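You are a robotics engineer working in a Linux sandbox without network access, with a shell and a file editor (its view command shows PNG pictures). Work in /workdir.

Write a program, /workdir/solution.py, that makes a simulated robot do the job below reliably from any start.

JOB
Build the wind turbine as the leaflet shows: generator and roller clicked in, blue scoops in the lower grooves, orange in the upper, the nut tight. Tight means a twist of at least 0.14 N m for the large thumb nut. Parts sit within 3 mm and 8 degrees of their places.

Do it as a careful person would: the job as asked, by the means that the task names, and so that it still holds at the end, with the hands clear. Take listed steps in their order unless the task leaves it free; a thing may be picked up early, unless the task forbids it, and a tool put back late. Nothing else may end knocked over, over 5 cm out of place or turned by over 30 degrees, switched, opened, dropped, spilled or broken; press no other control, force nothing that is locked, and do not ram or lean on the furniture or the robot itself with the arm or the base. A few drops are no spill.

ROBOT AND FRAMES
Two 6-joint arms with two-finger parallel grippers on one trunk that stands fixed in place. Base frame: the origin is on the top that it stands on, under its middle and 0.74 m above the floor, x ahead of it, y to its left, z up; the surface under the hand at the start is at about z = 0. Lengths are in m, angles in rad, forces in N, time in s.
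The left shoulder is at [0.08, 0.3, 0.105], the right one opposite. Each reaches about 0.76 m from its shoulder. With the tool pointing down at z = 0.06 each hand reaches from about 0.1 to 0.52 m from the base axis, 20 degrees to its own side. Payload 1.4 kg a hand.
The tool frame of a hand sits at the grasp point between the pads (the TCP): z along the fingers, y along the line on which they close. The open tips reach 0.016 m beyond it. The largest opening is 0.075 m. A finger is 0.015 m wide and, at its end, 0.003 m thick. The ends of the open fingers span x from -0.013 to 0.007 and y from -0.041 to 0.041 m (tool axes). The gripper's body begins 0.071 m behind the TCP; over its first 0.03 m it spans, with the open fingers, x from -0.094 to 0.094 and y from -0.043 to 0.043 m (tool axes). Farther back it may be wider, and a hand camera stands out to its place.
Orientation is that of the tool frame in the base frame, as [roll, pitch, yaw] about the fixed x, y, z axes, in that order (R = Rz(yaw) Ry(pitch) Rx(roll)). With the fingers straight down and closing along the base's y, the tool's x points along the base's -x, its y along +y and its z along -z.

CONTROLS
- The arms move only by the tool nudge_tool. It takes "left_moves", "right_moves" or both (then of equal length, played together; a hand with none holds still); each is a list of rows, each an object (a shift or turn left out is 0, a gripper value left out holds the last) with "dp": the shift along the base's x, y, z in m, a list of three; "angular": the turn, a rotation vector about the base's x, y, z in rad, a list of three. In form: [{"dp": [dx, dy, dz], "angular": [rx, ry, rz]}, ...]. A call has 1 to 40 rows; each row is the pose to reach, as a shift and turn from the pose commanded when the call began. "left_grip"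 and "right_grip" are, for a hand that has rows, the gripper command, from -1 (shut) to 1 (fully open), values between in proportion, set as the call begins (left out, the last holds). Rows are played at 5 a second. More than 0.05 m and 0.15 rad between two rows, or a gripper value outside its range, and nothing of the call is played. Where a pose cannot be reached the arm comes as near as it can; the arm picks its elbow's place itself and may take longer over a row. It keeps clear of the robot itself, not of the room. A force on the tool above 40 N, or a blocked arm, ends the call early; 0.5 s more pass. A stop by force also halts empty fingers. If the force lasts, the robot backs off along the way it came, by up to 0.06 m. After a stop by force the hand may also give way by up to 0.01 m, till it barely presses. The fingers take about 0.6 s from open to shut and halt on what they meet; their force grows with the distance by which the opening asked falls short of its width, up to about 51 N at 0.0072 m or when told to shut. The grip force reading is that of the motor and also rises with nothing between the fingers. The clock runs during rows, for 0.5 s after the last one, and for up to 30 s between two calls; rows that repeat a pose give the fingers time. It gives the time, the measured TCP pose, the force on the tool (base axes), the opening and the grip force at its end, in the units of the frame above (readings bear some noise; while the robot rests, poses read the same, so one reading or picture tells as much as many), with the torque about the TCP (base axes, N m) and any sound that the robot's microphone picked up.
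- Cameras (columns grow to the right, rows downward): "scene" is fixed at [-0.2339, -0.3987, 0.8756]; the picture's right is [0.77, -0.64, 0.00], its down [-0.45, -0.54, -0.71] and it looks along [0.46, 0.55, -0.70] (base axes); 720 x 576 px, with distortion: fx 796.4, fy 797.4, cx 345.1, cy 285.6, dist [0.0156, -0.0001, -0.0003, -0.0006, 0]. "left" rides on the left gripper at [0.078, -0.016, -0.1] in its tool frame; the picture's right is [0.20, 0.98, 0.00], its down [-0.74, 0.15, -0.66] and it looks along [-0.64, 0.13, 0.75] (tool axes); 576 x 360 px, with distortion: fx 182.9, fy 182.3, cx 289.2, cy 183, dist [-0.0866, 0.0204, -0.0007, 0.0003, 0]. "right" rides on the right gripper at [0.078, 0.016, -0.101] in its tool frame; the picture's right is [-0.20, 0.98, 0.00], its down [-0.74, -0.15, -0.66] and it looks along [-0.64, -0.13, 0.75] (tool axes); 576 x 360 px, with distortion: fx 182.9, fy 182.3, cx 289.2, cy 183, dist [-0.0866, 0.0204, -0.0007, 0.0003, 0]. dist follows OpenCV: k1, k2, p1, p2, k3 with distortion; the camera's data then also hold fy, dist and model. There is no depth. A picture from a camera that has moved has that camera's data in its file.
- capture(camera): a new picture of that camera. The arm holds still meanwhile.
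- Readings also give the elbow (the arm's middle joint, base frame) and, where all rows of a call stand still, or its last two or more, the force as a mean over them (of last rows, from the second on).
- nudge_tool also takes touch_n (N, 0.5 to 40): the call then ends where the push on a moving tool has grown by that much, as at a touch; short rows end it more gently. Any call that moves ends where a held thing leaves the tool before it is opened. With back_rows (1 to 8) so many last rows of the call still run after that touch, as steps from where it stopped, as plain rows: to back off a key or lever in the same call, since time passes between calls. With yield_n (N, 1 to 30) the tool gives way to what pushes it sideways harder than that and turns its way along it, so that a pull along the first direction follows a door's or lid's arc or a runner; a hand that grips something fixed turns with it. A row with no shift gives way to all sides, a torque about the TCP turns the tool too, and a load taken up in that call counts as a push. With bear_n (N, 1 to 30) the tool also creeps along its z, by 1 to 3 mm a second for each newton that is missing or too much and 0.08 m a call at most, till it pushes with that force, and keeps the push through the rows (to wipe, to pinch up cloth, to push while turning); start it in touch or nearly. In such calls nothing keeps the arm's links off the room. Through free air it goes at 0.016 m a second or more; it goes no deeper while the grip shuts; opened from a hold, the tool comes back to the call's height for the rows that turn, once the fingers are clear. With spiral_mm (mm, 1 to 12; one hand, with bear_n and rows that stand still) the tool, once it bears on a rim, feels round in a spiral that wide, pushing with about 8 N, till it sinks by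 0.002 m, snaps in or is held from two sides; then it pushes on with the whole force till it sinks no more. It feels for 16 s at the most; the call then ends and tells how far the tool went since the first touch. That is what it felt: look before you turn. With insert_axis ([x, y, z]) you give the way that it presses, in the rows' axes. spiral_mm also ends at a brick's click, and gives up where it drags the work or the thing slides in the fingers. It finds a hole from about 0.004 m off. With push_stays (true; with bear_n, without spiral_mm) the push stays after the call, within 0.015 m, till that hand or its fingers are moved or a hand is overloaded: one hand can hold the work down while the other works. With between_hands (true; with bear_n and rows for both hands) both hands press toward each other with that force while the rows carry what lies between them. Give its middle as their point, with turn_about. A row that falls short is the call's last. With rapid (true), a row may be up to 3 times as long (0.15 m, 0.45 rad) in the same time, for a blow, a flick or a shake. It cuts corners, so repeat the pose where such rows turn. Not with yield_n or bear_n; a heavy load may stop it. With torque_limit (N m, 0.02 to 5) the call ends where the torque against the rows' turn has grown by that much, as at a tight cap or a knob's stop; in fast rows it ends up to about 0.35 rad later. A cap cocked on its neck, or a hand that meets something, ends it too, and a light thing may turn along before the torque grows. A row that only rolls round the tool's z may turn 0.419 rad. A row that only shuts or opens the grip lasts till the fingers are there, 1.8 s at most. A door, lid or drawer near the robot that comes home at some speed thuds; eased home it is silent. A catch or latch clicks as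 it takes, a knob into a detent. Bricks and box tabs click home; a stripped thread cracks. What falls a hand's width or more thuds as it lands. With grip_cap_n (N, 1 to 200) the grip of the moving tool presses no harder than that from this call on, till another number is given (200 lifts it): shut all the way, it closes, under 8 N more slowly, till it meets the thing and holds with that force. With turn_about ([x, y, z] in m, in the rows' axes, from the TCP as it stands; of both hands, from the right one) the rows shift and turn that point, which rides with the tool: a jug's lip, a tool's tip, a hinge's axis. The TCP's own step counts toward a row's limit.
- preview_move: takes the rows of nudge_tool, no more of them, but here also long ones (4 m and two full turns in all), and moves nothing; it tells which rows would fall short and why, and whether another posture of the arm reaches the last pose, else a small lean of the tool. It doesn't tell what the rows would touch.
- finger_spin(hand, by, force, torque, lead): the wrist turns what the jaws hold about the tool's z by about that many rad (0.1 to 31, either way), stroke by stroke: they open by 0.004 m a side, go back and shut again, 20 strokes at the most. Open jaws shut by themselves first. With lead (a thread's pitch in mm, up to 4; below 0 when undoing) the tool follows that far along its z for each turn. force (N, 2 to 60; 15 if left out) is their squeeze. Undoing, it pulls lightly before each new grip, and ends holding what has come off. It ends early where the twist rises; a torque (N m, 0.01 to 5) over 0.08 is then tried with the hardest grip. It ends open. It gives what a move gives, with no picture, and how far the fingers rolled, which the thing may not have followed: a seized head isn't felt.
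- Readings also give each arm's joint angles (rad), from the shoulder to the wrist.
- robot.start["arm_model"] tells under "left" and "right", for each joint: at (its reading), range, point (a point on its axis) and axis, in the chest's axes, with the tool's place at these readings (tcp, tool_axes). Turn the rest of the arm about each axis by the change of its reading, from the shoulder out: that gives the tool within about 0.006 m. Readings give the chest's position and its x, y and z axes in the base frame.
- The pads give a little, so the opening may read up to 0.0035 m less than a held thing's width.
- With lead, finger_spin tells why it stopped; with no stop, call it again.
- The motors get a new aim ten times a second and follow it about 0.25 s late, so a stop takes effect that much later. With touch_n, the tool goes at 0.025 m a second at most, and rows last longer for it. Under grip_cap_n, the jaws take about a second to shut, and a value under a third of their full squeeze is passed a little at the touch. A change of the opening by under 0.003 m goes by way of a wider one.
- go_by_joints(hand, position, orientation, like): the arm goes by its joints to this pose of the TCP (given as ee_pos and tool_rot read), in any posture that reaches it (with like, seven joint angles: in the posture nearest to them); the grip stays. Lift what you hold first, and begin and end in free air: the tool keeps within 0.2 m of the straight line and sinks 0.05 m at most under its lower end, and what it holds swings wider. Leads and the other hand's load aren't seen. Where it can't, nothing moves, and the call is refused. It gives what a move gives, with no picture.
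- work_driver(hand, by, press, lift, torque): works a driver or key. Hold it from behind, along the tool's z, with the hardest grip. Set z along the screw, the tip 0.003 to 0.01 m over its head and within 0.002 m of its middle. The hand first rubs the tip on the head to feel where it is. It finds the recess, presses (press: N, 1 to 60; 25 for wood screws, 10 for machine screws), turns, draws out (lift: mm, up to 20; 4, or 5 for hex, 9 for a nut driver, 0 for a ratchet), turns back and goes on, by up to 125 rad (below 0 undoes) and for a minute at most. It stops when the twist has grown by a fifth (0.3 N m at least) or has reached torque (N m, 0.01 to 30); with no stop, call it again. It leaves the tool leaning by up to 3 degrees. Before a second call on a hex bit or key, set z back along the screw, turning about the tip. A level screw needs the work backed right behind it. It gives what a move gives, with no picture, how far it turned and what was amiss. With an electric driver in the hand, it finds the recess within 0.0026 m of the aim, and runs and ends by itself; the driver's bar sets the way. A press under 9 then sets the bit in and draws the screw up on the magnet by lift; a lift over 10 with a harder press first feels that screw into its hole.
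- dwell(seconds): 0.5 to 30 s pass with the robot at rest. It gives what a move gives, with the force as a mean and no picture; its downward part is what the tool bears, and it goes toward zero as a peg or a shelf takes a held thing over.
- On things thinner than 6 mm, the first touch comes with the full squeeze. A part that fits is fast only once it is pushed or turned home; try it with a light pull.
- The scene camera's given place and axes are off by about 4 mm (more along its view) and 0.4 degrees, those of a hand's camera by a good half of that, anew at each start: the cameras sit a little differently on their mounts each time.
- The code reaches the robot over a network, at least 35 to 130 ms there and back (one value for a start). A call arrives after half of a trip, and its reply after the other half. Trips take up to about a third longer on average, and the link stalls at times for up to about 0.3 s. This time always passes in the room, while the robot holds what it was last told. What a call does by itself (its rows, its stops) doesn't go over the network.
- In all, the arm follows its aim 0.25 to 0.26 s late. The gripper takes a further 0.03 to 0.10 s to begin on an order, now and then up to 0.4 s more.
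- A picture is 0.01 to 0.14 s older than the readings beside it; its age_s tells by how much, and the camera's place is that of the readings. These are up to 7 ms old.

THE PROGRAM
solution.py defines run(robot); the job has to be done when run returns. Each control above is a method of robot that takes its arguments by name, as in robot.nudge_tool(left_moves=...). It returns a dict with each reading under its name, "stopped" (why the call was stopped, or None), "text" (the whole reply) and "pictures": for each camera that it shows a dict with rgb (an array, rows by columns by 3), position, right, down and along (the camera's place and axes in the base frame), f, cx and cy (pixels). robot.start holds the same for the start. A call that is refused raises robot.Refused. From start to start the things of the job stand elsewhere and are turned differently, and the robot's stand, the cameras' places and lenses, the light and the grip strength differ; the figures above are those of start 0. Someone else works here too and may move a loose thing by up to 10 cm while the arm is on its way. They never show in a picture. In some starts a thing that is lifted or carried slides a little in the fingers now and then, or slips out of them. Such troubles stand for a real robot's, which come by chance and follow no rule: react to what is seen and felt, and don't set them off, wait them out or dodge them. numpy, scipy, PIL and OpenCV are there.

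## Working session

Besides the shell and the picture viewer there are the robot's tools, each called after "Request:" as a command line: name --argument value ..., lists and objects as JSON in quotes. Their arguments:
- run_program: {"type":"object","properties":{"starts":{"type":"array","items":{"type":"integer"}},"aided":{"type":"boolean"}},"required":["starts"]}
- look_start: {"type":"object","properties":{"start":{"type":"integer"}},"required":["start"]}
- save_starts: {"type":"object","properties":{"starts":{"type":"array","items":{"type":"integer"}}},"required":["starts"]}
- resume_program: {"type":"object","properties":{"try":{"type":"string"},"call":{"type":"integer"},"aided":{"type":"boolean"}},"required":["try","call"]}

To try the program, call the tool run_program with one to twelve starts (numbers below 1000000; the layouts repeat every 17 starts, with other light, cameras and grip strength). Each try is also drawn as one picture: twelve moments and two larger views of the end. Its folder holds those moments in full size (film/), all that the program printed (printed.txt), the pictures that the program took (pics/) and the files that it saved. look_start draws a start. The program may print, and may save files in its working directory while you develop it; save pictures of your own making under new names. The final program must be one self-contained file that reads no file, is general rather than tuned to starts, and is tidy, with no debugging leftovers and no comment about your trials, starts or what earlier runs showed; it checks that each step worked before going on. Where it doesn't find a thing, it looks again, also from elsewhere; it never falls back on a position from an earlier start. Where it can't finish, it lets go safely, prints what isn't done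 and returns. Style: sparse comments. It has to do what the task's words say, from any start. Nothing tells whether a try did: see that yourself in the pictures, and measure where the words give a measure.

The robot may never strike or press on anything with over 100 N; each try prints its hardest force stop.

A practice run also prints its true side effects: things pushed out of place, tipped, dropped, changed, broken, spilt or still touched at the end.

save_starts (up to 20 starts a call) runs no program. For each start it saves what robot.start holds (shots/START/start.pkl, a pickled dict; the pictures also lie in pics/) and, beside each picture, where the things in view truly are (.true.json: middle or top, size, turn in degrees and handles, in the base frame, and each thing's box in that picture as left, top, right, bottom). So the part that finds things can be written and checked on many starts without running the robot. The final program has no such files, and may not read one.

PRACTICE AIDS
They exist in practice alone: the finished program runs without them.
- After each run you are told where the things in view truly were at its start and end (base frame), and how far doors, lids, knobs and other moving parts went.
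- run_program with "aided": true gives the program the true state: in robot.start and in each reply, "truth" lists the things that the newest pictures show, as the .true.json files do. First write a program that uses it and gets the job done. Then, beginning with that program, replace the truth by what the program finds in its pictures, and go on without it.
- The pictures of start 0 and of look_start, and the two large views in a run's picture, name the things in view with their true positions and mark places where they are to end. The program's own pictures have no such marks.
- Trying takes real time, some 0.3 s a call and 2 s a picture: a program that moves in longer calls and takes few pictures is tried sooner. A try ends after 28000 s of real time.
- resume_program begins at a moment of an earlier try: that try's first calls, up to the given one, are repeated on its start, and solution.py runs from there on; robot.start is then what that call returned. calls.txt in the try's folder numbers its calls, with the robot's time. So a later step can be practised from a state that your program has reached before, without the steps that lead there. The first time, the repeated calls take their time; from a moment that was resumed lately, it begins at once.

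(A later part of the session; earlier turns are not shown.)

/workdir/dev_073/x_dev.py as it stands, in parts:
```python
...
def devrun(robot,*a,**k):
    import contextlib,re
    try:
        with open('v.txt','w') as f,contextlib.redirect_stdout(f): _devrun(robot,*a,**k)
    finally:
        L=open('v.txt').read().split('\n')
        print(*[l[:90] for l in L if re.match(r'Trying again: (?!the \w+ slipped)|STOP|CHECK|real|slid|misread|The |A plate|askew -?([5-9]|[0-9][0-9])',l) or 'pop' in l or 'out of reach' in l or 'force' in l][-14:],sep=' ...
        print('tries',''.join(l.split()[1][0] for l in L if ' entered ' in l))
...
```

```bash
cd /workdir && cat dev/h_plan.py
```

```text
from g_cell import *


# --------------------------------------------------------- choosing grasps

# Width between the pads and height of the finger tips on the part (mm); squeeze (N); leans of the hand (degrees),
# the best first; and leans that are good enough to move the part on the table.
Hold = collections.namedtuple('Hold', 'width tip squeeze tilts spare_tilts')
HOLDS = {
    'generator': Hold(28, 12, 40, (0, 10, 20), (35, 50)),
    'roller': Hold(14, 2, 40, (10, 0, 20), (35, 50)),
    'bearing': Hold(22, 1, 25, (45, 40, 35), (30, 25, 10, 0)),
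    'wheel': Hold(56, 1.5, 25, (45, 40, 35), (30, 25, 10, 0)),
    'plate': Hold(18, 43, 40, (37, 42, 20), (0, 55)),
    'blue': Hold(2, 42, 30, (30, 4, 40, 20, 8, 0), (50, 60)),
    'orange': Hold(2, 42, 30, (30, 40, 20, 10, 0), (50, 60)),
    'disc': Hold(18, 4, 40, (22, 30, 38), (10, 0)),
    'nut': Hold(30, 2.5, 25, (25, 32, 40), (10, 0)),
    'scoop across': Hold(36, 36, 20, (), ()),
    'scoop endwise': Hold(52, 26, 20, (), ()),
}
PINCH = np.array([0, 0, 0.012])
Plan = collections.namedtuple('Plan', 'cost part arm grasp spot', defaults=[None] * 3)


def grasp_pose(point, yaw, tilt):
    """The tool's pose that has the lowest point of the finger tips at this point of a part."""
    R = hand_rotation(yaw, tilt)
    forward_by = min(7, 1 + tilt / DEG / 7)
    return Pose(point - R @ (forward_by, 0, 16) * MM + (7 - forward_by) * MM * np.sin(tilt) * UP, R)


def grasps(kind):
    """Ways to hold a part as (cost, the tool's pose in the part's frame)."""
    hold = HOLDS[kind]
    for rank, tilt in enumerate(np.array(hold.tilts + hold.spare_tilts) * DEG):
        spare = 7 * (rank >= len(hold.tilts))
        if kind in SCOOPS:
            for arc, side in itertools.product(np.linspace(-45, 45, 7) * DEG, (-1, 1)):
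                yaw = arc + side * np.pi / 2
                pinch = polar(arc, 15.4, hold.tip) + polar(yaw, 5.5 * tilt - 3.6)
                yield 0.3 * rank + arc ** 2 + spare, grasp_pose(pinch * MM, yaw, tilt)
        else:
            for yaw in np.arange(0, 120, 15) * DEG if kind == 'plate' else (0,):
                yield 0.5 * rank + spare, grasp_pose(hold.tip * MM * UP, yaw, tilt)


def lies(part):
    return part.world.lean > 35 * DEG


def held_as(part, grasp):
    if part.kind in SCOOPS and lies(part):
        return 'scoop endwise' if abs(grasp.R[2, 1]) > 0.7 else 'scoop across'
    return part.kind


def side_grasps(part):
    """Ways to hold a lying part: across its axis and, a scoop, also by its ends."""
    pinches = [((0, 0, HOLDS[part.kind].tip + 4.5), 0)]
    if part.kind in SCOOPS:
        walls = [point for point in polar(np.array([-1.2, 0, 1.2]), 15, 26) if part.world.R[2, 0] * (point[0] - 9) > 0]
        pinches = [((4.5, 0, 40.5), 0), ((4.5, 0, 14), 0)] + [(point, np.pi / 2) for point in walls]
    for (pinch, yaw), side, tilt in itertools.product(pinches, (0, np.pi), (-40, -32, -20, 0, 25, 40, 48)):
        R = hand_rotation(heading(part.world.R[:, 2]) + yaw + side, tilt * DEG)
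        if not yaw or abs(tilt) < 30:
            yield part.world.inv() @ Pose(part.world(MM * np.array(pinch)) - R @ PINCH, R)


def seated(kind, grasp):
    """The grasp once the pads have shut: they tip a scoop's curved wall a little outward."""
    pinch = grasp(PINCH)
    tip = np.cross(unit(pinch * (1, 1, 0)), UP) * (2 * DEG if kind in SCOOPS else 0)
    return Pose(pinch, rot_exp(tip)) @ Pose(-pinch) @ grasp


def turns(kind):
    """Turns about its axis that leave a part as it was."""
    yaws = (0,) if kind in SCOOPS else THIRDS if kind == 'plate' else np.arange(0, 360, 12) * DEG
    return [upright((0, 0, 0), yaw) for yaw in yaws]


def open_gap(kind):
    return min((HOLDS[kind].width + 16) * MM, WIDEST)


def release_gap(kind):
    return (HOLDS[kind].width + 8) * MM


def hover_height(kind):
    return SHAPES[kind].height + (12 - HOLDS[kind].tip) * MM


def effort(arm, poses, rises, obstacles, gap, slack=1.0):
    """How awkward each tool pose is, taken at each of these heights above it; infinite where it can't be taken."""
    postures = [[arm.tool.angles_for(pose.raised(dz)) for dz in rises] for pose in poses]
    room = np.array([min(map(arm.tool.room, column)) for column in postures])
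    costs, within = np.full(len(poses), np.inf), np.flatnonzero(room > 0.04 * slack)
    if len(within):
        free = arm.clearance([q for i in within for q in postures[i]], obstacles, gap).reshape(len(within), -1).min(1)
        twisted = np.array([[*postures[i][0][4:], 15 * poses[i].R[2, 1]] for i in within])
        costs[within] = 0.1 / room[within] + 8 * MM / np.clip(free, MM, 0.03) + 0.15 * norm(twisted) ** 2
        costs[within] += np.where(free > 2.5 * MM * slack, [arm.dislike(poses[i]) for i in within], np.inf)
    return costs


def easiest(arm, places, holds, rises, obstacles, gap):
    """For each grasp, the least effort among these poses of the part, and the number of that pose."""
    poses = [place @ grasp for grasp in holds for place in places]
    costs = effort(arm, poses, rises, obstacles, gap).reshape(len(holds), -1)
    return costs.min(1), costs.argmin(1)


def free_spots(cell, kind, without, count=10):
    """Places on the table that have room for a part and lie well within the reach of the building arm."""
    root = arm_root(cell.arms[0].hand) * (1, 1, 0)
    spots = root + polar(np.arange(-80, 81, 5)[:, None] * DEG, np.arange(0.22, 0.47, 0.03), 0.01).reshape(-1, 3)
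    room = np.min([solid.distance(thing.world.local(spots)) for thing in cell.fixtures + cell.bounds + cell.things()
                   if thing is not without for solid in thing.shape.solids], axis=0) - SHAPES[kind].radius
    merit = np.where(room > 0.015, np.minimum(room, 0.06) - 0.1 * norm(spots - cell.base.world.p), -np.inf)
    chosen = []
    while len(chosen) < count and np.isfinite(merit.max()):
        chosen.append(spots[merit.argmax()] * (1, 1, 0))
        merit[norm(spots - chosen[-1]) < 0.08] = -np.inf
    return chosen


def standing(kind, spots):
    """Different poses of a part on these spots."""
    span = 360 if kind in SCOOPS else 120 if kind == 'plate' else 1
    return [upright(spot, yaw) for spot in spots for yaw in np.arange(0, span, 30) * DEG]


def table_efforts(arm, part, poses, holds):
    """The least effort for each pose of a part on the table and each grasp, and the turn that goes with it."""
    kind, obstacles = part.kind, [thing for thing in arm.cell.obstacles() if thing is not part]
    results = [easiest(arm, [pose @ turn for turn in turns(kind)], holds,
                       np.linspace(min(pose.p[2], 5 * MM), hover_height(kind), 3), obstacles, open_gap(kind))
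               for pose in poses]
    return np.array([costs for costs, _ in results]), np.array([turn for _, turn in results])


def cheapest(plans):
    return min(plans, key=lambda plan: plan.cost)


def plan_righting(cell, part):
    """The easiest way to stand a lying part up, or else to lay it where that can be done next."""
    kind, root = part.kind, arm_root(cell.arms[0].hand)
    if kind in (*SCOOPS, 'roller') and part.world.R[:2, 2] @ (part.world.p - root)[:2] > 0:
        part.state = part.state @ Pose(part.shape.height * UP, rot_x(np.pi))
    stood = rot_y(-part.world.lean) @ rot_z(-heading(part.world.R[:, 2])) @ part.world.R
    leans = {0: 0, 90: 8} if kind in SCOOPS else {0: 0, 12: 1, 24: 3, 90: 8}
    poses, pose_costs = [part.world], [np.inf]
    for spot, lean, yaw in itertools.product(free_spots(cell, kind, part, 6), leans, np.arange(-6, 6) * np.pi / 6):
        poses.append(resting(kind, spot, rot_z(heading(root - spot) + yaw) @ rot_y(lean * DEG) @ stood))
        pose_costs.append(leans[lean] + 2 * abs(yaw) * (lean == 90) + 2 * norm(spot - part.world.p))
    ways = list(itertools.product(cell.arms, side_grasps(part)))
    setting = (3 * MM, hover_height(kind)), [thing for thing in cell.obstacles() if thing is not part]
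    efforts = np.array([effort(arm, [pose @ grasp for pose in poses], *setting, open_gap(held_as(part, grasp)))
                        + 1.5 * cell.arms.index(arm) for arm, grasp in ways])
    lying = np.array([pose.lean > 35 * DEG for pose in poses])
    onward = (efforts + np.where(lying, np.inf, efforts + pose_costs).min(1, keepdims=True)).min(0)
    totals = efforts[:, :1] + efforts + pose_costs + np.where(lying, onward, 0)
    way, end = np.unravel_index(totals.argmin(), totals.shape)
    return Plan(totals.min(), part, *ways[way], poses[end])


def plan_relay(arm, part, poses, onward_costs):
    """The easiest way for an arm to move a standing part to one of these poses."""
    own_costs, holds = zip(*grasps(part.kind))
    (costs,), (turn,) = table_efforts(arm, part, [part.world], holds)
    if not poses or np.isinf(costs.min()):
        return Plan(np.inf, part)
    firsts = np.argsort(costs + 0.3 * np.minimum(own_costs, 2))[:3]
    totals = table_efforts(arm, part, poses, [holds[i] for i in firsts])[0] + costs[firsts]
    totals += (onward_costs + 2 * norm([pose.p - part.world.p for pose in poses]))[:, None]
    spot, first = np.unravel_index(totals.argmin(), totals.shape)
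    return Plan(totals.min(), part, arm, turns(part.kind)[turn[firsts[first]]] @ holds[firsts[first]], poses[spot])


def plan_clearing(cell, part):
    """The easiest way to take a close neighbour away from a part that is hemmed in."""
    plans, middle = [Plan(np.inf, part)], part.world(part.shape.middle)
    for other in cell.loose:
        between = norm(other.world.p - middle) - other.shape.radius
        if other is not part and not lies(other) and between < 0.08:
            spots = [s for s in free_spots(cell, other.kind, other) if norm(s - middle) > other.shape.radius + 0.1]
            plans += [plan_relay(arm, other, standing(other.kind, spots), 100 * between) for arm in cell.arms]
    return cheapest(plans)


def plan_fetch(cell, kind, holds, later_costs):
    """The easiest way to get a part into the building hand: at once, or by way of a spot on the table."""
    builder, plans, finals = cell.arms[0], [], np.argsort(later_costs)[:2]
    parts = [part for part in cell.loose if part.kind == kind]
    for part in parts:
        if lies(part):
            return plan_righting(cell, part)
        (costs,), (turn,) = table_efforts(builder, part, [part.world], holds)
        best = np.argmin(costs + later_costs)
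        plans.append(Plan((costs + later_costs)[best], part, builder, turns(kind)[turn[best]] @ holds[best]))
    for (arm, detour), part in itertools.product(zip(cell.arms, (3, 6)), parts):
        if cheapest(plans).cost < later_costs.min() + detour + 1.5:
            break
        poses = standing(kind, free_spots(cell, kind, part))
        if poses:
            onward = table_efforts(builder, part, poses, [holds[i] for i in finals])[0] + later_costs[finals]
            plans.append(plan_relay(arm, part, poses, onward.min(1) + detour))
    return cheapest(plans)
```

View /workdir/runs/075_start6048/film.png

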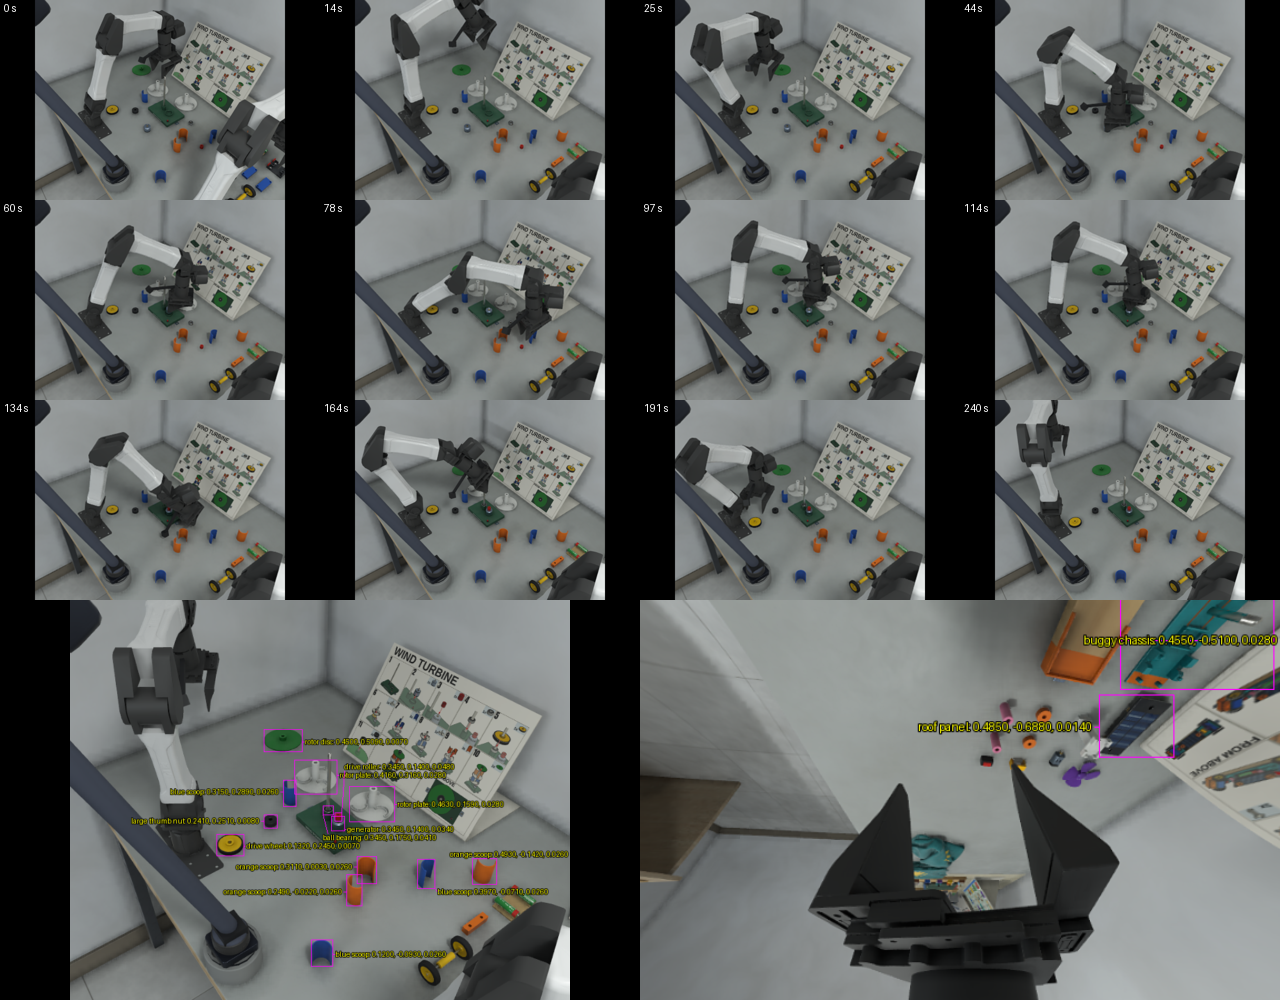

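```bash
cd /workdir && cat dev/d_body.py | head -150; cat stub.py stub_multi.py; wc -l dev/x_*.py
```

```text
from c_vision import *


# ---------------------------------------------------------- the arm's body

def weight_torques(hand, q):
    tool, points, axes = forward(hand, q)
    masses = np.array([0, 1.24, 0.85, 0.46, 0.35, 0.65])
    centres = np.array([points[0], (points[1] + points[2]) / 2, (points[2] + points[3]) / 2,
                        (points[3] + 3 * points[4]) / 4 + 0.04 * axes[4], points[4] + 0.036 * tool.R[:, 2],
                        tool((-0.044, 0, -0.09))])
    return np.array([np.cross(masses[j:] @ (centres[j:] - points[j]), -9.81 * UP) @ axes[j] for j in range(6)])


class Tool(Node):
    """The true tool frame. Its errors: joint zeros, sag under weight, wander with posture, and the arm's seat."""
    SAG = np.array([0, 0.55, 0.45, 5.5, 8, 0]) * 1e-3
    PLAY = np.array([1.2, 0, 0, 2.5, 1.9, 1.0]) * 1e-3
    VARIANCE = np.square(1e-3 * np.array([15, 15, 15, 35, 35, 35, 0, 0.4, 0.4, 3.5, 6, 0,
                                          0.8, 0.6, 0.6, 1.5, 1.5, 1.5, 4, 4, 3, 8, 12, 0]))

    def __init__(self, hand, q):
        super().__init__(np.zeros(24))
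        self.hand, self.q, self.trend = hand, q, np.zeros(6)
        self.follow(q)

    def follow(self, q):
        """Takes a new reading; gives the share of each error that outlasts the move."""
        moved, self.q, self.torques = q - self.q, q, weight_torques(self.hand, q)
        self.trend = np.clip(self.trend + moved / 0.002, -1, 1)
        self.correct(self.state, 0)
        return np.repeat([1, 1, np.exp(-0.01 - norm(moved) / 0.5), 1], 6)

    def bend(self, torques):
        zeros, sag, wander, _ = self.state.reshape(4, 6)
        return zeros + (self.SAG + sag) * torques + wander + self.PLAY * np.clip(torques / 0.15 - self.trend, -1, 1)

    def correct(self, state, step):
        self.state = state + step
        root = Pose(arm_root(self.hand))
        self.seat = root.plus(self.state[18:]) @ root.inv()
        self.angles = self.q + self.bend(self.torques)
        pose, self.points, self.axes = forward(self.hand, self.angles)
        self.pose = self.seat @ pose

    @property
    def world(self):
        return self.pose

    def twists(self):
        joints = twists_about(self.seat(self.points), self.axes @ self.seat.R.T)
        return np.hstack([joints, joints * self.torques, joints, Node(Pose(arm_root(self.hand))).twists()])

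    def angles_for(self, pose):
        return inverse(self.hand, self.seat.inv() @ pose)

    def pose_at(self, angles):
        return self.seat @ forward(self.hand, angles)[0]

    def reading_at(self, angles):
        """The pose that is read when the joints truly stand at these angles."""
        return forward(self.hand, angles - self.bend(weight_torques(self.hand, angles - self.state[:6])))[0]

    def room(self, angles):
        return -1.0 if angles is None else min(joint_room(angles), joint_room(angles - self.state[:6]))


def link_balls(hand, q):
    """Balls that fill the arm from the shoulder to the gripper's motor."""
    tool, points, axes = forward(hand, q)
    crook = points[2] + 0.06 * rot_z(q[0]) @ rot_y(q[1] + q[2]) @ UP
    centres = np.vstack([np.linspace(points[1], points[2], 7), np.linspace(crook, points[3], 7), points[4],
                         points[4] + 0.055 * axes[4], (points[3] + points[4]) / 2 + 0.04 * axes[4],
                         tool((-0.044, 0, -0.12))])
    return centres, MM * np.array([55, 42, 38, 38, 38, 42, 55, 55, 40, 36, 36, 36, 40, 48, 40, 42, 42, 36])


@functools.lru_cache(maxsize=None)
def hand_balls(hand, gap_mm):
    """Balls that fill the camera, the palm and the fingers, in the tool's frame."""
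    balls = [(87, -18 * SIDE[hand], -111, 19)]
    balls += [(x, -(6 + 0.14 * x) * SIDE[hand], -111, 6) for x in range(-8, 70, 8)]
    balls += [(x, y, -84, 18) for x in (-80, -62, -44, -26, -9) for y in (-28, 0, 28)]
    balls += [(x, side * (gap_mm / 2 + 12), -63, 12) for x in (-84, -64, -44, -24, -5) for side in (1, -1)]
    for z, back, thick in ((14, -8, 3), (8, -12, 4), (2, -16, 5), (-5, -21, 6), (-14, -28, 8), (-25, -36, 12),
                           (-38, -45, 18), (-50, -56, 24)):
        balls += [(x, side * (gap_mm + thick) / 2, z, thick / 2)
                  for x in np.linspace(back + thick / 2, 7 - thick / 2, 4) for side in (1, -1)]
    balls = np.array(balls) * MM
    return balls[:, :3], balls[:, 3]


def camera_mount(hand):
    side = SIDE[hand]
    return camera_pose({'position': (0.0782, -0.0162 * side, -0.1007), 'right': (0.2031 * side, 0.9792, 0),
                        'down': (-0.7385, 0.1532 * side, -0.6566), 'along': (-0.643, 0.1333 * side, 0.7542)})
import sys
sys.path.insert(0, '/workdir/dev')
from x_dev import devrun
def run(robot):
    devrun(robot)
import sys
sys.path.insert(0, '/workdir/dev')
from x_dev import *
def run(robot):
    """resumes from whichever saved state has this time"""
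    import glob,re
    for f in sorted(glob.glob('/workdir/runs/0[5-9]*/v.txt'))[::-1]:
        for tag,n,t in re.findall(r'SAVED (\w+) at call (\d+) t([\d.]+)',open(f).read())[::-1]:
            if -.3<robot.start['time']-float(t)<60:
                state=f.split('/')[-2]+'/state_'+tag;cell=pickle.load(open('/workdir/runs/'+state+'.pkl','rb'))[0]
                if all(norm(a.reading.p-robot.start[a.hand+'_ee_pos'])<.002 for a in cell.arms if a.hand+'_ee_pos' in robot.start):
                    print(state);return devrun(robot,state=state,upto=len(cell.fitted)+1)
    print('no state',robot.start['time'])
   29 dev/x_ba.py
  141 dev/x_dev.py
   56 dev/x_fake.py
   34 dev/x_probe.py
    8 dev/x_sheet.py
   47 dev/x_util.py
  315 total
```

```bash
cd /workdir && cat dev/x_dev.py | cut -c1-260
```

```text
import os
os.environ['OPENBLAS_NUM_THREADS']='1'
from x_util import *
import g_cell
from g_cell import *
LOG=[1]
class Tap:
    def __init__(s,robot,n=0): s.r=robot;s.start=robot.start;s.Refused=robot.Refused;s.n=n;s.t=robot.start.get('time',0);s.truth=robot.start.get('truth') or [];s.last=robot.start;LOG[0] and pickle.dump((n,robot.start),open('start.pkl','wb'))
    def __getattr__(s,name):
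        if name.startswith('_') or name=='r': raise AttributeError(name)
        def call(**k):
            s.n+=1;r=getattr(s.r,name)(**k);s.t=r.get('time',s.t)
            if name=='capture': s.truth=(s.truth if s.prev=='capture' else [])+(r.get('truth') or [])
            else: s.last=r;s.truth=r.get('truth') or s.truth
            s.prev=name
            if LOG[0]:
                with open('log.pkl','ab') as f: pickle.dump((s.n,name,k,dict(r,pictures={c:{a:b for a,b in p.items() if a!='rgb'} for c,p in (r.get('pictures') or {}).items()})),f)
            extra=[l for l in r['text'].split('\n') if l and not l.startswith(('stops so far','time','left_','right_','chest','left joints','right joints'))] if name!='capture' else [l for l in r['text'].split('\n') if l.startswith('heard')]
            if extra: print(f'  [{s.n} t{s.t}]',' | '.join(extra)[:300])
            return r
        return call
    prev=''
def err(cell,t):
    c=[x for x in cell.robot.truth if KIND.get(x['name'])==t.kind]
    if not c: return None
    mid=t.world((.009*(t.kind in SCOOPS),0,t.shape.height/2))
    x=min(c,key=lambda x:norm(mid-x['centre']))
    if norm(mid-x['centre'])>.03 and len(c)<KIT[t.kind]: return None
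    e=list(((mid-x['centre'])*1000).round(1))
    if t.kind in('plate',)+SCOOPS: e.append(round(wrap(t.world.yaw-true_pose(x).yaw,2*np.pi/(3 if t.kind=='plate' else 1))/DEG,1))
    return '('+' '.join(f'{v:g}' for v in e)+(f' tilt {x["tilt"]}/{t.world.lean/DEG:.1f}' if x['tilt'] or t.world.lean>.01 else '')+')'
_update=Cell.update
VERBOSE=[0]
def update(self,views,reaches=(5,3,2)):
    t0=time.time();o,odd=_update(self,views,reaches);r=self.robot
    for v in views: cv2.imwrite(f'v{r.n:04d}_{"s" if v.node is self.scene_camera else "h"}.jpg',overlay(v,o,2)[...,::-1] if v.node is self.scene_camera else overlay(v,o,2)[::-1,::-1,::-1])
    if odd or VERBOSE[0]: print(f'  [{r.n} t{r.t}] look',matched(o),f'{time.time()-t0:.1f}s','ODD' if odd else '',*[f'{t.kind}{err(self,t)}' for t in odd])
    return o,odd
Cell.update=update
_add=Cell.add_loose
def add_loose(self,part,view):
    _add(self,part,view);print(f'  [{self.robot.n}] found',part.kind,(part.world.p*1000).round(),err(self,part))
Cell.add_loose=add_loose
def save(job,tag):
    cell=getattr(job,'cell',job);r=cell.robot;cell.robot=None
    pickle.dump((job,r.n),open(f'state_{tag}.pkl','wb'));cell.robot=r;print(f'SAVED {tag} at call {r.n} t{r.t}')
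def load(robot,path):
    job,n=pickle.load(open('/workdir/runs/'+path+'.pkl','rb'));cell=getattr(job,'cell',job);cell.robot=Tap(robot,n);cell.__dict__.setdefault('lost',[]);cell.__dict__.setdefault('maybe_fallen',None);[a.__dict__.setdefault('stopover',None) for a in cell.arms]
    SHAPES['other kit']=cell.bounds[-1].shape
    for t in cell.things()+cell.fixtures+cell.bounds: t.shape=SHAPES[t.kind]
    return job
def report(cell): print('errors',*[f'{t.kind}{err(cell,t)}' for t in cell.things()[1:]])
from i_job import *
def truth_of(cell,t):
    c=[x for x in cell.robot.truth if KIND.get(x['name'])==t.kind]
    mid=t.world((.009*(t.kind in SCOOPS),0,t.shape.height/2))
    return min(c,key=lambda x:norm(mid-x['centre'])) if c else None
def f1(v): return ' '.join(f'{x:.1f}'.replace('.0','') for x in v)
def gauge(cell):
    if not hasattr(cell,'true_shaft'):
        e=[t.world((.009*(t.kind in SCOOPS),0,t.shape.height/2))-x['centre'] for t in cell.loose for x in [truth_of(cell,t)] if x]
        e=[v for v in e if norm(v)<.02]
        if len(e)<3: return np.zeros(3)
        cell.true_shaft=np.r_[np.round((cell.base.world.p-np.median(e,0)-(.045,.025,0))[:2]/.05)*.05+(.045,.025),0]
    return cell.base.world.p-cell.true_shaft
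def tell(cell,t,tag=''):
    x=truth_of(cell,t);b=gauge(cell);mid=t.world((.009*(t.kind in SCOOPS),0,t.shape.height/2))
    print(f'[{cell.robot.n}]',tag,t.kind,'est',f1((t.world.p-cell.base.world.p)*1000),'lean',f1(t.world.R[:2,2]/DEG),*(('| err',f1((mid-b-x['centre'])*1e3),'| z',f1(np.array(x['foot_top_z'])*1000),'yaw',x['yaw'],'tilt',x['tilt']) if x else ()))
def note(self,tag):
    cell=self.cell;a=cell.arms[0];part=a.held or cell.fitted[-1]
    x=truth_of(cell,part);b=gauge(cell);mid=part.world((.009*(part.kind in SCOOPS),0,part.shape.height/2))
    print(f'[{cell.robot.n}]',part.kind,tag,'off',f1((part.world.p-self.seat.world.p)*1e3),*(('| err',f1((mid-b-x['centre'])*1e3),'| foot',round(x['foot_top_z'][0]*1e3),'tilt',x['tilt'],f'({part.world.lean/DEG:.1f})') if x else ()),'| F',f1(a.force))
import i_job,h_plan,f_arm,e_find
for m in (i_job,h_plan,g_cell,f_arm,e_find): m.debug=print;m.note=note
def devrun(robot,*a,**k):
    import contextlib,re
    try:
        with open('v.txt','w') as f,contextlib.redirect_stdout(f): _devrun(robot,*a,**k)
    finally:
        L=open('v.txt').read().split('\n')
        print(*[l[:90] for l in L if re.match(r'Trying again: (?!the \w+ slipped)|STOP|CHECK|real|slid|misread|The |A plate|askew -?([5-9]|[0-9][0-9])',l) or 'pop' in l or 'out of reach' in l or 'force' in l][-14:],sep='\n')
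        print('tries',''.join(l.split()[1][0] for l in L if ' entered ' in l))
def _devrun(robot,state=None,upto=14,at=None,hook=None):
    t0=time.time()
    if state:
        cell=load(robot,state)
        if at:
            cell.robot.n=at;cell.take(robot.start);cell.arms[0].aim=cell.arms[0].reading
        if hook: hook(cell)
    else:
        cell=Cell(Tap(robot))
    try:
        if not state: persist(cell,cell.explore);gauge(cell);save(cell,'s0')
        for k,step in list(enumerate(LEAFLET))[len(cell.fitted):upto]:
            persist(cell,Step(cell,*step).run);tell(cell,cell.fitted[-1],'done');save(cell,f's{k+1}')
    except (Setback,robot.Refused) as e: print('STOPPED',e);save(cell,'end')
    withdraw(cell);print('real',round(time.time()-t0),'clicks',cell.clicks)
AIDED=[1]
def load_hold(robot,path):
    cell,n,arm,part,grasp=pickle.load(open('/workdir/runs/'+path+'.pkl','rb'));cell.robot=Tap(robot,n);SHAPES['other kit']=cell.bounds[-1].shape
    for t in cell.things()+cell.fixtures+cell.bounds+[x for a in cell.arms for x in a.fingers+[a.palm]]: t.shape=SHAPES[t.kind]
    take_over(arm,part,grasp);return cell

class Replay:
    class Refused(Exception): pass
    def __init__(s,run,after=0):
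        import glob
        s.dir='/workdir/runs/'+run;LOG[0]=0;s.log=[];f=open(s.dir+'/log.pkl','rb');s.start=pickle.load(open(s.dir+'/start.pkl','rb'))[1]
        pics=(sorted((p for p in glob.glob(s.dir+'/pics/*.png') if '/000_' not in p),key=lambda p:int(p.split('/')[-1].split('_')[0])))
        while f.peek(1):
            n,name,k,r=pickle.load(f)
            s.log.append((n,name,k,r))
        for n,_,_,r in s.log[::-1]:
            for c,p in r['pictures'].items():
                if pics: p['file']=pics.pop();assert c in p['file'],(n,c,p['file'])
        s.by={e[0]:e for e in s.log};s.n=max(after,s.log[0][0]-1)
    def get(s,n):
        r=s.by[n][3]
        return dict(r,pictures={c:dict(p,rgb=cv2.imread(p['file'])[...,::-1]) for c,p in r['pictures'].items()})
    def __getattr__(s,name):
        if name.startswith('_'): raise AttributeError(name)
        def call(**k):
            s.n+=1
            if s.n not in s.by or s.by[s.n][1]!=name: raise EOFError(f'replay ends at {s.n} {name}')
            return s.get(s.n)
        return call

def dropping(steps,seed):
    """practice only: lets go of the part once in each of these steps, somewhere on its way"""
    rng=np.random.default_rng(seed);_play=Arm.play;todo=set(steps)
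    def play(self,aims,gap=None,**o):
        k=len(self.cell.fitted)
        if self.held and k in todo and sys._getframe(1).f_code.co_name=='go_to' and len(aims)>5:
            todo.discard(k);_play(self,aims[:rng.integers(1,len(aims)-2)])
            held,self.held=self.held,None;z=held.world.p
            _play(self,[self.aim]*2,self.gap+.006);_play(self,[self.aim]*5,0);self.cell.view();self.cell.view(self)
            c=[x for x in self.cell.robot.truth if KIND.get(x['name'])==held.kind and all(norm(t.world((0,0,t.shape.height/2))-x['centre'])>.02 for t in self.cell.things() if t.kind==held.kind)]
            print('The test drop',self.cell.robot.n,held.kind,'from',f1(((z-self.cell.base.world.p)*1e3).round()),*(('to',f1(((np.array(c[0]['centre'])-self.cell.base.world.p)*1e3).round()),'tilt',c[0]['tilt']) if c else ()))
            self.held=held;self.check_hold();aims=self.ramp(aims[-1],.05)
        return _play(self,aims,gap,**o)
    Arm.play=play
```

```bash
cd /workdir && cat > solution.py <<'E'
import sys
sys.path.insert(0, '/workdir/dev')
from x_dev import devrun
def run(robot):
    devrun(robot,upto=4)
E
grep -n "def arm_root" -A42 dev/a_core.py; grep -n "trunk" -B1 -A4 dev/b_shapes.py
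```

```text
127:def arm_root(hand):
128-    return np.array([0.06, 0.3 * SIDE[hand], 0.105])
129-
130-
131-def forward(hand, q):
132-    """Tool pose, joint points and joint axes."""
133-    p, R = arm_root(hand), np.eye(3)
134-    points, axes = np.empty((6, 3)), np.empty((6, 3))
135-    for j, axis in enumerate(JOINT_AXES):
136-        points[j], axes[j] = p, R[:, axis]
137-        R = R @ (rot_x, rot_y, rot_z)[axis](q[j])
138-        p = p + R @ LINKS[j]
139-    return Pose(p, R @ FINGERS_DOWN), points, axes
140-
141-
142-def inverse(hand, pose):
143-    """Joint angles with the elbow up, or None beyond reach. Limits are not applied."""
144-    R = pose.R @ FINGERS_DOWN
145-    wrist = pose.p - R @ LINKS[5] - arm_root(hand)
146-    q1 = heading(wrist)
147-    M = rot_z(-q1) @ R
148-    pitch, q5, q6 = np.arctan2(M[0, 2], M[2, 2]), -np.arcsin(np.clip(M[1, 2], -1, 1)), np.arctan2(M[1, 0], M[1, 1])
149-    r = np.hypot(wrist[0], wrist[1]) - LINKS[0, 0] - LINKS[3, 2] * np.sin(pitch)
150-    z = wrist[2] - LINKS[3, 2] * np.cos(pitch)
151-    upper, fore = norm(LINKS[1]), norm(LINKS[2])
152-    cosine = (r * r + z * z - upper ** 2 - fore ** 2) / (2 * upper * fore)
153-    if abs(cosine) >= 1:
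154-        return None
155-    bend = np.arccos(cosine)
156-    q2 = np.arctan2(r, z) - np.arctan2(fore * np.sin(bend), upper + fore * cosine)
157-    q3 = bend - np.arctan2(LINKS[2, 0], LINKS[2, 2])
158-    return np.array([q1, q2, q3, pitch - q2 - q3, q5, q6])
159-
160-
161-def joint_room(q):
162-    """Least distance to a joint's end or to the outstretched elbow."""
163-    if q is None:
164-        return -1.0
165-    return min(np.min(q - JOINT_LOW), np.min(JOINT_HIGH - q), q[2] + 1.05)
199-    'palm': Shape(box('unknown', (-94, 8), (-45, 45), (-95, -64)), Round('unknown', 30, -220, -95, at=(-44, 0))),
200:    'trunk': Shape(Round('unknown', 53, 0, 30), Round('unknown', 42, 30, 60),
201-                   Balls(np.linspace((0, 0, 0.08), (-0.16, 0, 0.54), 20), np.full(20, 0.03)),
202-                   Balls(np.array([(-0.16, 0, 0.6), (-0.115, 0, 0.68)]), np.array([0.04, 0.06])),
203-                   *(Round('unknown', 45, 0, 80, at=(60, y)) for y in (-300, 300)),
204-                   *(box('unknown', (20, 100), (y - 103, y + 103), (0, 22)) for y in (-300, 300))),
205:    'trunk margin': Shape(Round('unknown', 61, 0, 42),
206-                          *(Balls(np.linspace((0.06, y - 0.075, 0.02), (0.06, y + 0.075, 0.02), 7), np.full(7, 0.055))
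207-                            for y in (-0.3, 0.3))),
208-}
209-SCOOPS = ('blue', 'orange')
```

Request:
run_program --starts '[6048]' --aided true

```text
start 6048: the program ran to its end; ended at 274 s after 233 calls; force stops 0; side effects: none; picture: runs/076_start6048/film.png
truly, at the start (base frame, m): ball bearing middle [0.393, 0.048, 0.004], turned -120.0 degrees; drive wheel middle [0.162, 0.321, 0.007], turned 36.0 degrees; rotor plate middle [0.416, 0.316, 0.028], turned -100.0 degrees; blue scoop middle [0.12, -0.093, 0.026], turned -34.0 degrees; blue scoop middle [0.315, 0.289, 0.026], turned 88.0 degrees; blue scoop middle [0.397, -0.071, 0.026], turned 16.0 degrees; rotor plate middle [0.463, 0.159, 0.028], turned 149.0 degrees; orange scoop middle [0.493, -0.142, 0.026], turned 133.0 degrees; orange scoop middle [0.249, -0.022, 0.026], turned 80.0 degrees; orange scoop middle [0.311, 0.003, 0.026], turned -64.0 degrees; rotor disc middle [0.45, 0.509, 0.007], turned -24.0 degrees; generator middle [0.221, 0.129, 0.018], turned 176.0 degrees; drive roller middle [0.338, -0.074, 0.006], turned -144.0 degrees; large thumb nut middle [0.241, 0.251, 0.008], turned -105.0 degrees; axle keeper middle [0.395, -0.32, 0.005], turned -90.0 degrees; axle keeper middle [0.395, -0.26, 0.005], turned -90.0 degrees
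truly, at the end (base frame, m): drive wheel middle [0.345, 0.175, 0.051], turned -25.0 degrees; rotor plate middle [0.416, 0.316, 0.028], turned -100.0 degrees; blue scoop middle [0.12, -0.093, 0.026], turned -34.0 degrees; blue scoop middle [0.315, 0.289, 0.026], turned 88.0 degrees; blue scoop middle [0.397, -0.071, 0.026], turned 16.0 degrees; rotor plate middle [0.463, 0.159, 0.028], turned 149.0 degrees; orange scoop middle [0.493, -0.142, 0.026], turned 133.0 degrees; orange scoop middle [0.249, -0.022, 0.026], turned 80.0 degrees; orange scoop middle [0.311, 0.003, 0.026], turned -64.0 degrees; rotor disc middle [0.45, 0.509, 0.007], turned -24.0 degrees; generator middle [0.345, 0.14, 0.034], turned -83.0 degrees; drive roller middle [0.345, 0.14, 0.048], turned 154.0 degrees; large thumb nut middle [0.241, 0.251, 0.008], turned -105.0 degrees; roof panel middle [0.485, -0.688, 0.014], turned -90.0 degrees; buggy chassis middle [0.455, -0.51, 0.028], turned -90.0 degrees; axle keeper middle [0.395, -0.32, 0.005], turned -90.0 degrees
Trying again: the generator is not where it was.
real 240 clicks 2
tries grbw
```

```bash
cd /workdir && cat > solution.py <<'E'
import sys
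sys.path.insert(0, '/workdir/dev')
from x_dev import devrun
def run(robot):
    devrun(robot,state='076_start6048/state_s3',upto=4,at=157)
E
cp solution.py stub_6048.py
```

```text
(no output)
```

Request:
resume_program --try "075_start6048" --call 157 --aided true

```text
start 6048: the program ran to its end; ended at 266 s after 44 calls; force stops 0; side effects: none; picture: runs/077_start6048/film.png
truly, at the start (base frame, m): ball bearing middle [0.393, 0.048, 0.004], turned -120.0 degrees; drive wheel middle [0.162, 0.321, 0.007], turned 36.0 degrees; rotor plate middle [0.416, 0.316, 0.028], turned -100.0 degrees; blue scoop middle [0.12, -0.093, 0.026], turned -34.0 degrees; blue scoop middle [0.315, 0.289, 0.026], turned 88.0 degrees; blue scoop middle [0.397, -0.071, 0.026], turned 16.0 degrees; rotor plate middle [0.463, 0.159, 0.028], turned 149.0 degrees; orange scoop middle [0.493, -0.142, 0.026], turned 133.0 degrees; orange scoop middle [0.249, -0.022, 0.026], turned 80.0 degrees; orange scoop middle [0.311, 0.003, 0.026], turned -64.0 degrees; rotor disc middle [0.45, 0.509, 0.007], turned -24.0 degrees; generator middle [0.221, 0.129, 0.018], turned 176.0 degrees; drive roller middle [0.338, -0.074, 0.006], turned -144.0 degrees; large thumb nut middle [0.241, 0.251, 0.008], turned -105.0 degrees; axle keeper middle [0.395, -0.32, 0.005], turned -90.0 degrees; axle keeper middle [0.395, -0.26, 0.005], turned -90.0 degrees
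truly, at the end (base frame, m): ball bearing middle [0.345, 0.175, 0.041], turned -120.0 degrees; drive wheel middle [0.132, 0.245, 0.007], turned 35.0 degrees; rotor plate middle [0.416, 0.316, 0.028], turned -100.0 degrees; blue scoop middle [0.12, -0.093, 0.026], turned -34.0 degrees; blue scoop middle [0.315, 0.289, 0.026], turned 88.0 degrees; blue scoop middle [0.397, -0.071, 0.026], turned 16.0 degrees; rotor plate middle [0.463, 0.159, 0.028], turned 149.0 degrees; orange scoop middle [0.493, -0.142, 0.026], turned 133.0 degrees; orange scoop middle [0.249, -0.022, 0.026], turned 80.0 degrees; orange scoop middle [0.311, 0.003, 0.026], turned -64.0 degrees; rotor disc middle [0.45, 0.509, 0.007], turned -24.0 degrees; generator middle [0.345, 0.14, 0.034], turned 175.0 degrees; drive roller middle [0.345, 0.14, 0.048], turned 155.0 degrees; large thumb nut middle [0.241, 0.251, 0.008], turned -105.0 degrees; roof panel middle [0.485, -0.688, 0.014], turned -90.0 degrees; buggy chassis middle [0.455, -0.51, 0.028], turned -90.0 degrees
Trying again: the left arm stopped short.
  [174 t223.3] left hand out of reach, approached as far as the arm can: row 10 (row 10: t
Trying again: the left arm stopped short.
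  [176 t228.7] left hand out of reach, approached as far as the arm can: row 3 (row 3: the
Trying again: the left arm stopped short.
  [178 t235.6] left hand out of reach, approached as far as the arm can: row 7 (row 7: the
Trying again: the wheel is too near the robot for this grasp.
  [184 t244.2] left hand out of reach, approached as far as the arm can: row 5 (row 5: the
Trying again: the wheel is too near the robot for this grasp.
  [190 t251.8] left hand out of reach, approached as far as the arm can: row 3 (row 3: the
Trying again: the wheel is too near the robot for this grasp.
  [196 t260.1] left hand out of reach, approached as far as the arm can: row 3 (row 3: the
STOPPED the wheel is too near the robot for this grasp
real 96 clicks 2
tries
```

```bash
cd /workdir && cp tmp/built_073.py solution.py; cut -c1-330 runs/077*/v.txt | head -50
```

```text
plan wheel 6.3 left [166. 319.] tilt 0 arc -36 spot [289. 461.   0.]
  [162 t187.0] look (1394, 1474) 1.5s ODD wheel(33.8 73.5 -0.5)
  [162] found wheel [135. 243.   0.] (3.3 -1.7 -0.5)
Trying again: the wheel is not where it was.
plan wheel 7.6 left [135. 243.] tilt 0 arc -84 spot [178.  46.   0.]
  [164 t195.7] left hand out of reach, approached as far as the arm can: row 16 (row 16: the arm would meet the robot's body; short by 0.004 m and 0.035 rad)
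Trying again: the left arm stopped short.
plan wheel 12.5 left [135. 243.] tilt 0 arc -84 spot [178.  46.   0.]
  [166 t201.5] left hand out of reach, approached as far as the arm can: row 6 (row 6: the arm would meet the robot's body; short by 0.005 m and 0.035 rad)
Trying again: the left arm stopped short.
plan wheel 17.4 left [135. 243.] tilt 0 arc -84 spot [178.  46.   0.]
  [168 t207.2] left hand out of reach, approached as far as the arm can: row 3 (row 3: the arm would meet the robot's body; short by 0.005 m and 0.035 rad)
Trying again: the left arm stopped short.
plan wheel 22.4 left [135. 243.] tilt 0 arc -84 spot [178.  46.   0.]
  [170 t212.0] left hand out of reach, approached as far as the arm can: row 2 (row 2: the arm would meet the robot's body; short by 0.003 m and 0.017 rad)
Trying again: the left arm stopped short.
plan wheel 27.3 left [135. 243.] tilt 0 arc -84 spot [178.  46.   0.]
  [172 t216.8] left hand out of reach, approached as far as the arm can: row 2 (row 2: the arm would meet the robot's body; short by 0.003 m and 0.017 rad)
Trying again: the left arm stopped short.
plan wheel 32.2 left [135. 243.] tilt 0 arc -84 spot [178.  46.   0.]
  [174 t223.3] left hand out of reach, approached as far as the arm can: row 10 (row 10: the arm would meet the robot's body; short by 0.003 m and 0.017 rad)
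Trying again: the left arm stopped short.
plan wheel 37.2 left [135. 243.] tilt 0 arc -84 spot [178.  46.   0.]
  [176 t228.7] left hand out of reach, approached as far as the arm can: row 3 (row 3: the arm would meet the robot's body; short by 0.005 m and 0.035 rad)
Trying again: the left arm stopped short.
plan wheel 42.1 left [135. 243.] tilt 0 arc -84 spot [178.  46.   0.]
  [178 t235.6] left hand out of reach, approached as far as the arm can: row 7 (row 7: the arm would meet the robot's body; short by 0.004 m and 0.035 rad)
  [182 t236.7] left hand would fall short: row 1 (row 1: the arm would meet the robot's body; short by 0.035 m and 0.105 rad; no clear posture reaches the last pose from here; it does with the tool turned by [-0.209, 0.157, 0.017] rad about the base axes)
Trying again: the wheel is too near the robot for this grasp.
plan wheel 47.0 left [135. 243.] tilt 0 arc -84 spot [178.  46.   0.]
  [184 t244.2] left hand out of reach, approached as far as the arm can: row 5 (row 5: the arm would meet the robot's body; short by 0.005 m and 0.035 rad)
  [188 t245.4] left hand would fall short: row 1 (row 1: the arm would meet the robot's body; short by 0.03 m and 0.07 rad; no clear posture reaches the last pose from here; it does with the tool turned by [-0.209, 0.157, 0.017] rad about the base axes)
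Trying again: the wheel is too near the robot for this grasp.
plan wheel 51.9 left [136. 243.] tilt 0 arc -84 spot [178.  46.   0.]
  [190 t251.8] left hand out of reach, approached as far as the arm can: row 3 (row 3: the arm would meet the robot's body; short by 0.004 m and 0.035 rad)
  [194 t253.0] left hand would fall short: row 1 (row 1: the arm would meet the robot's body; short by 0.03 m and 0.07 rad; no clear posture reaches the last pose from here; it does with the tool turned by [-0.209, 0.157, 0.017] rad about the base axes)
Trying again: the wheel is too near the robot for this grasp.
plan wheel 56.8 left [136. 243.] tilt 0 arc -84 spot [178.  46.   0.]
  [196 t260.1] left hand out of reach, approached as far as the arm can: row 3 (row 3: the arm would meet the robot's body; short by 0.005 m and 0.035 rad)
  [200 t261.3] left hand would fall short: row 1 (row 1: the arm would meet the robot's body; short by 0.03 m and 0.07 rad; no clear posture reaches the last pose from here; it does with the tool turned by [-0.209, 0.157, 0.017] rad about the base axes)
STOPPED the wheel is too near the robot for this grasp
SAVED end at call 200 t261.3
real 96 clicks 2
```

```bash
cd /workdir && sed -n '/^SHAPES/,/^SCOOPS/p' dev/b_shapes.py | head -48; grep -n "JOINT_LOW\b.*=\|JOINT_HIGH\b.*=\|^LINKS" -A1 dev/a_core.py; grep -n "def hand_rotation" -A4 dev/*.py; grep -ln "plan_clearing" tmp/*.py
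```

```text
SHAPES = {
    'base': Shape(box('pine', (-54.3, 84.3), (-49.4, 49.4), (1.2, 15.2), BOX_EDGES), Round('pine', 8, 15.2, 37),
                  Round('steel', 3.95, 37, 195, 'S'), Round('steel', 3, 195, 198),
                  Round('pine', 17, 15.2, 21, '', 14.5, (35, 0)), Round('red', 2.4, 15.2, 27, 'S', at=(69.5, -34)),
                  box('unknown', (-73, 103), (-11, 11), (0, 3))),
    'generator': Shape(Round('slate', 13.6, 2, 23.1, 'TBS'), Round('black', 13.5, 0, 2),
                       Round('slate', 13.1, -0.02, 1, 'B'), Round('brass', 3.4, 23.1, 24.5, 'TB'),
                       Round('steel', 1.2, 24.5, 35)),
    'roller': Shape(Round('red', 6.7, 1, 11.8, 'TBS'), Round('hole', 1.7, 2, 11.85, 'T')),
    'bearing': Shape(Round('steel', 11, 0, 8), Round('black', 9.1, 1, 8.05, 'Tt', 6.3), Round('black', 4.3, 1, 8.05)),
    'wheel': Shape(Round('black', 27.9, 0.7, 8.7, 'TBS'), Round('yellow', 25.1, 1, 8.9, 'T'),
                   Round('yellow', 9, 1, 12.9), Round('hole', 4, 1, 12.95, 'T')),
    'plate': Shape(Round('white', 52, 1.3, 2.9, 'TB'), Round('white', 9, 0, 56, 'TS'), Round('hole', 4, 1, 56.05, 'T'),
                   *grooves('white', 20.5, 8.8, '', 13.5), *grooves('groove', 18.8, 8.85, 'Tt', 15.2)),
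    'blue': Shape(Round('blue', 17.9, 0.9, 52, 'TBtbSE', 16.1, facing=0)),
    'orange': Shape(Round('orange', 17.9, 0.9, 52, 'TBtbSE', 16.1, facing=0)),
    'disc': Shape(Round('green', 52, 1.4, 2.4, 'TB'), Round('green', 9, 0, 14, 'TS'),
                  Round('hole', 3.9, 1, 14.05, 'T')),
    'nut': Shape(Round('black', 14.5, 3, 15, 'TBS'), Round('black', 8, 0, 3), Round('void', 4.2, 1, 15.05, 'T')),
    # The surroundings, in the frame of the turbine's base.
    'leaflets': Shape(*(Block('print', [(x, *yz) for x in xs for yz in EASEL]) for xs in ((-245, 245), (440, 900)))),
    'wall': Shape(box('unknown', (-600, -490), (-600, 600), (0, 900))),
    'other kit': Shape(Clutter((345, 900), (-125, 190), (0, 56))),
    # The robot.
    'finger+': finger_shape(1),
    'finger-': finger_shape(-1),
    'palm': Shape(box('unknown', (-94, 8), (-45, 45), (-95, -64)), Round('unknown', 30, -220, -95, at=(-44, 0))),
    'trunk': Shape(Round('unknown', 53, 0, 30), Round('unknown', 42, 30, 60),
                   Balls(np.linspace((0, 0, 0.08), (-0.16, 0, 0.54), 20), np.full(20, 0.03)),
                   Balls(np.array([(-0.16, 0, 0.6), (-0.115, 0, 0.68)]), np.array([0.04, 0.06])),
                   *(Round('unknown', 45, 0, 80, at=(60, y)) for y in (-300, 300)),
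                   *(box('unknown', (20, 100), (y - 103, y + 103), (0, 22)) for y in (-300, 300))),
    'trunk margin': Shape(Round('unknown', 61, 0, 42),
                          *(Balls(np.linspace((0.06, y - 0.075, 0.02), (0.06, y + 0.075, 0.02), 7), np.full(7, 0.055))
                            for y in (-0.3, 0.3))),
}
SCOOPS = ('blue', 'orange')
115:LINKS = np.array([[0.02, 0, 0], [0, 0, 0.264], [0.245, 0, 0.06], [0, 0, -0.074], [0, 0, 0], [-0.044, 0, -0.1663]])
116-JOINT_AXES = (2, 1, 1, 1, 0, 2)
117:JOINT_LOW = np.array([-2.58, -1.536, -1.536, -3.107, -1.536, -2.059])
118:JOINT_HIGH = np.array([2.58, 2.059, 1.483, -0.035, 1.536, 2.059])
119-SIDE = {'left': 1, 'right': -1}
dev/a_core.py:122:def hand_rotation(yaw, tilt):
dev/a_core.py-123-    """Pads upright, the camera looking along yaw, the fingers leaning that way by tilt."""
dev/a_core.py-124-    return rot_z(yaw) @ rot_y(-tilt) @ FINGERS_DOWN
dev/a_core.py-125-
dev/a_core.py-126-
tmp/built_064.py
tmp/built_073.py
tmp/e2.py
```

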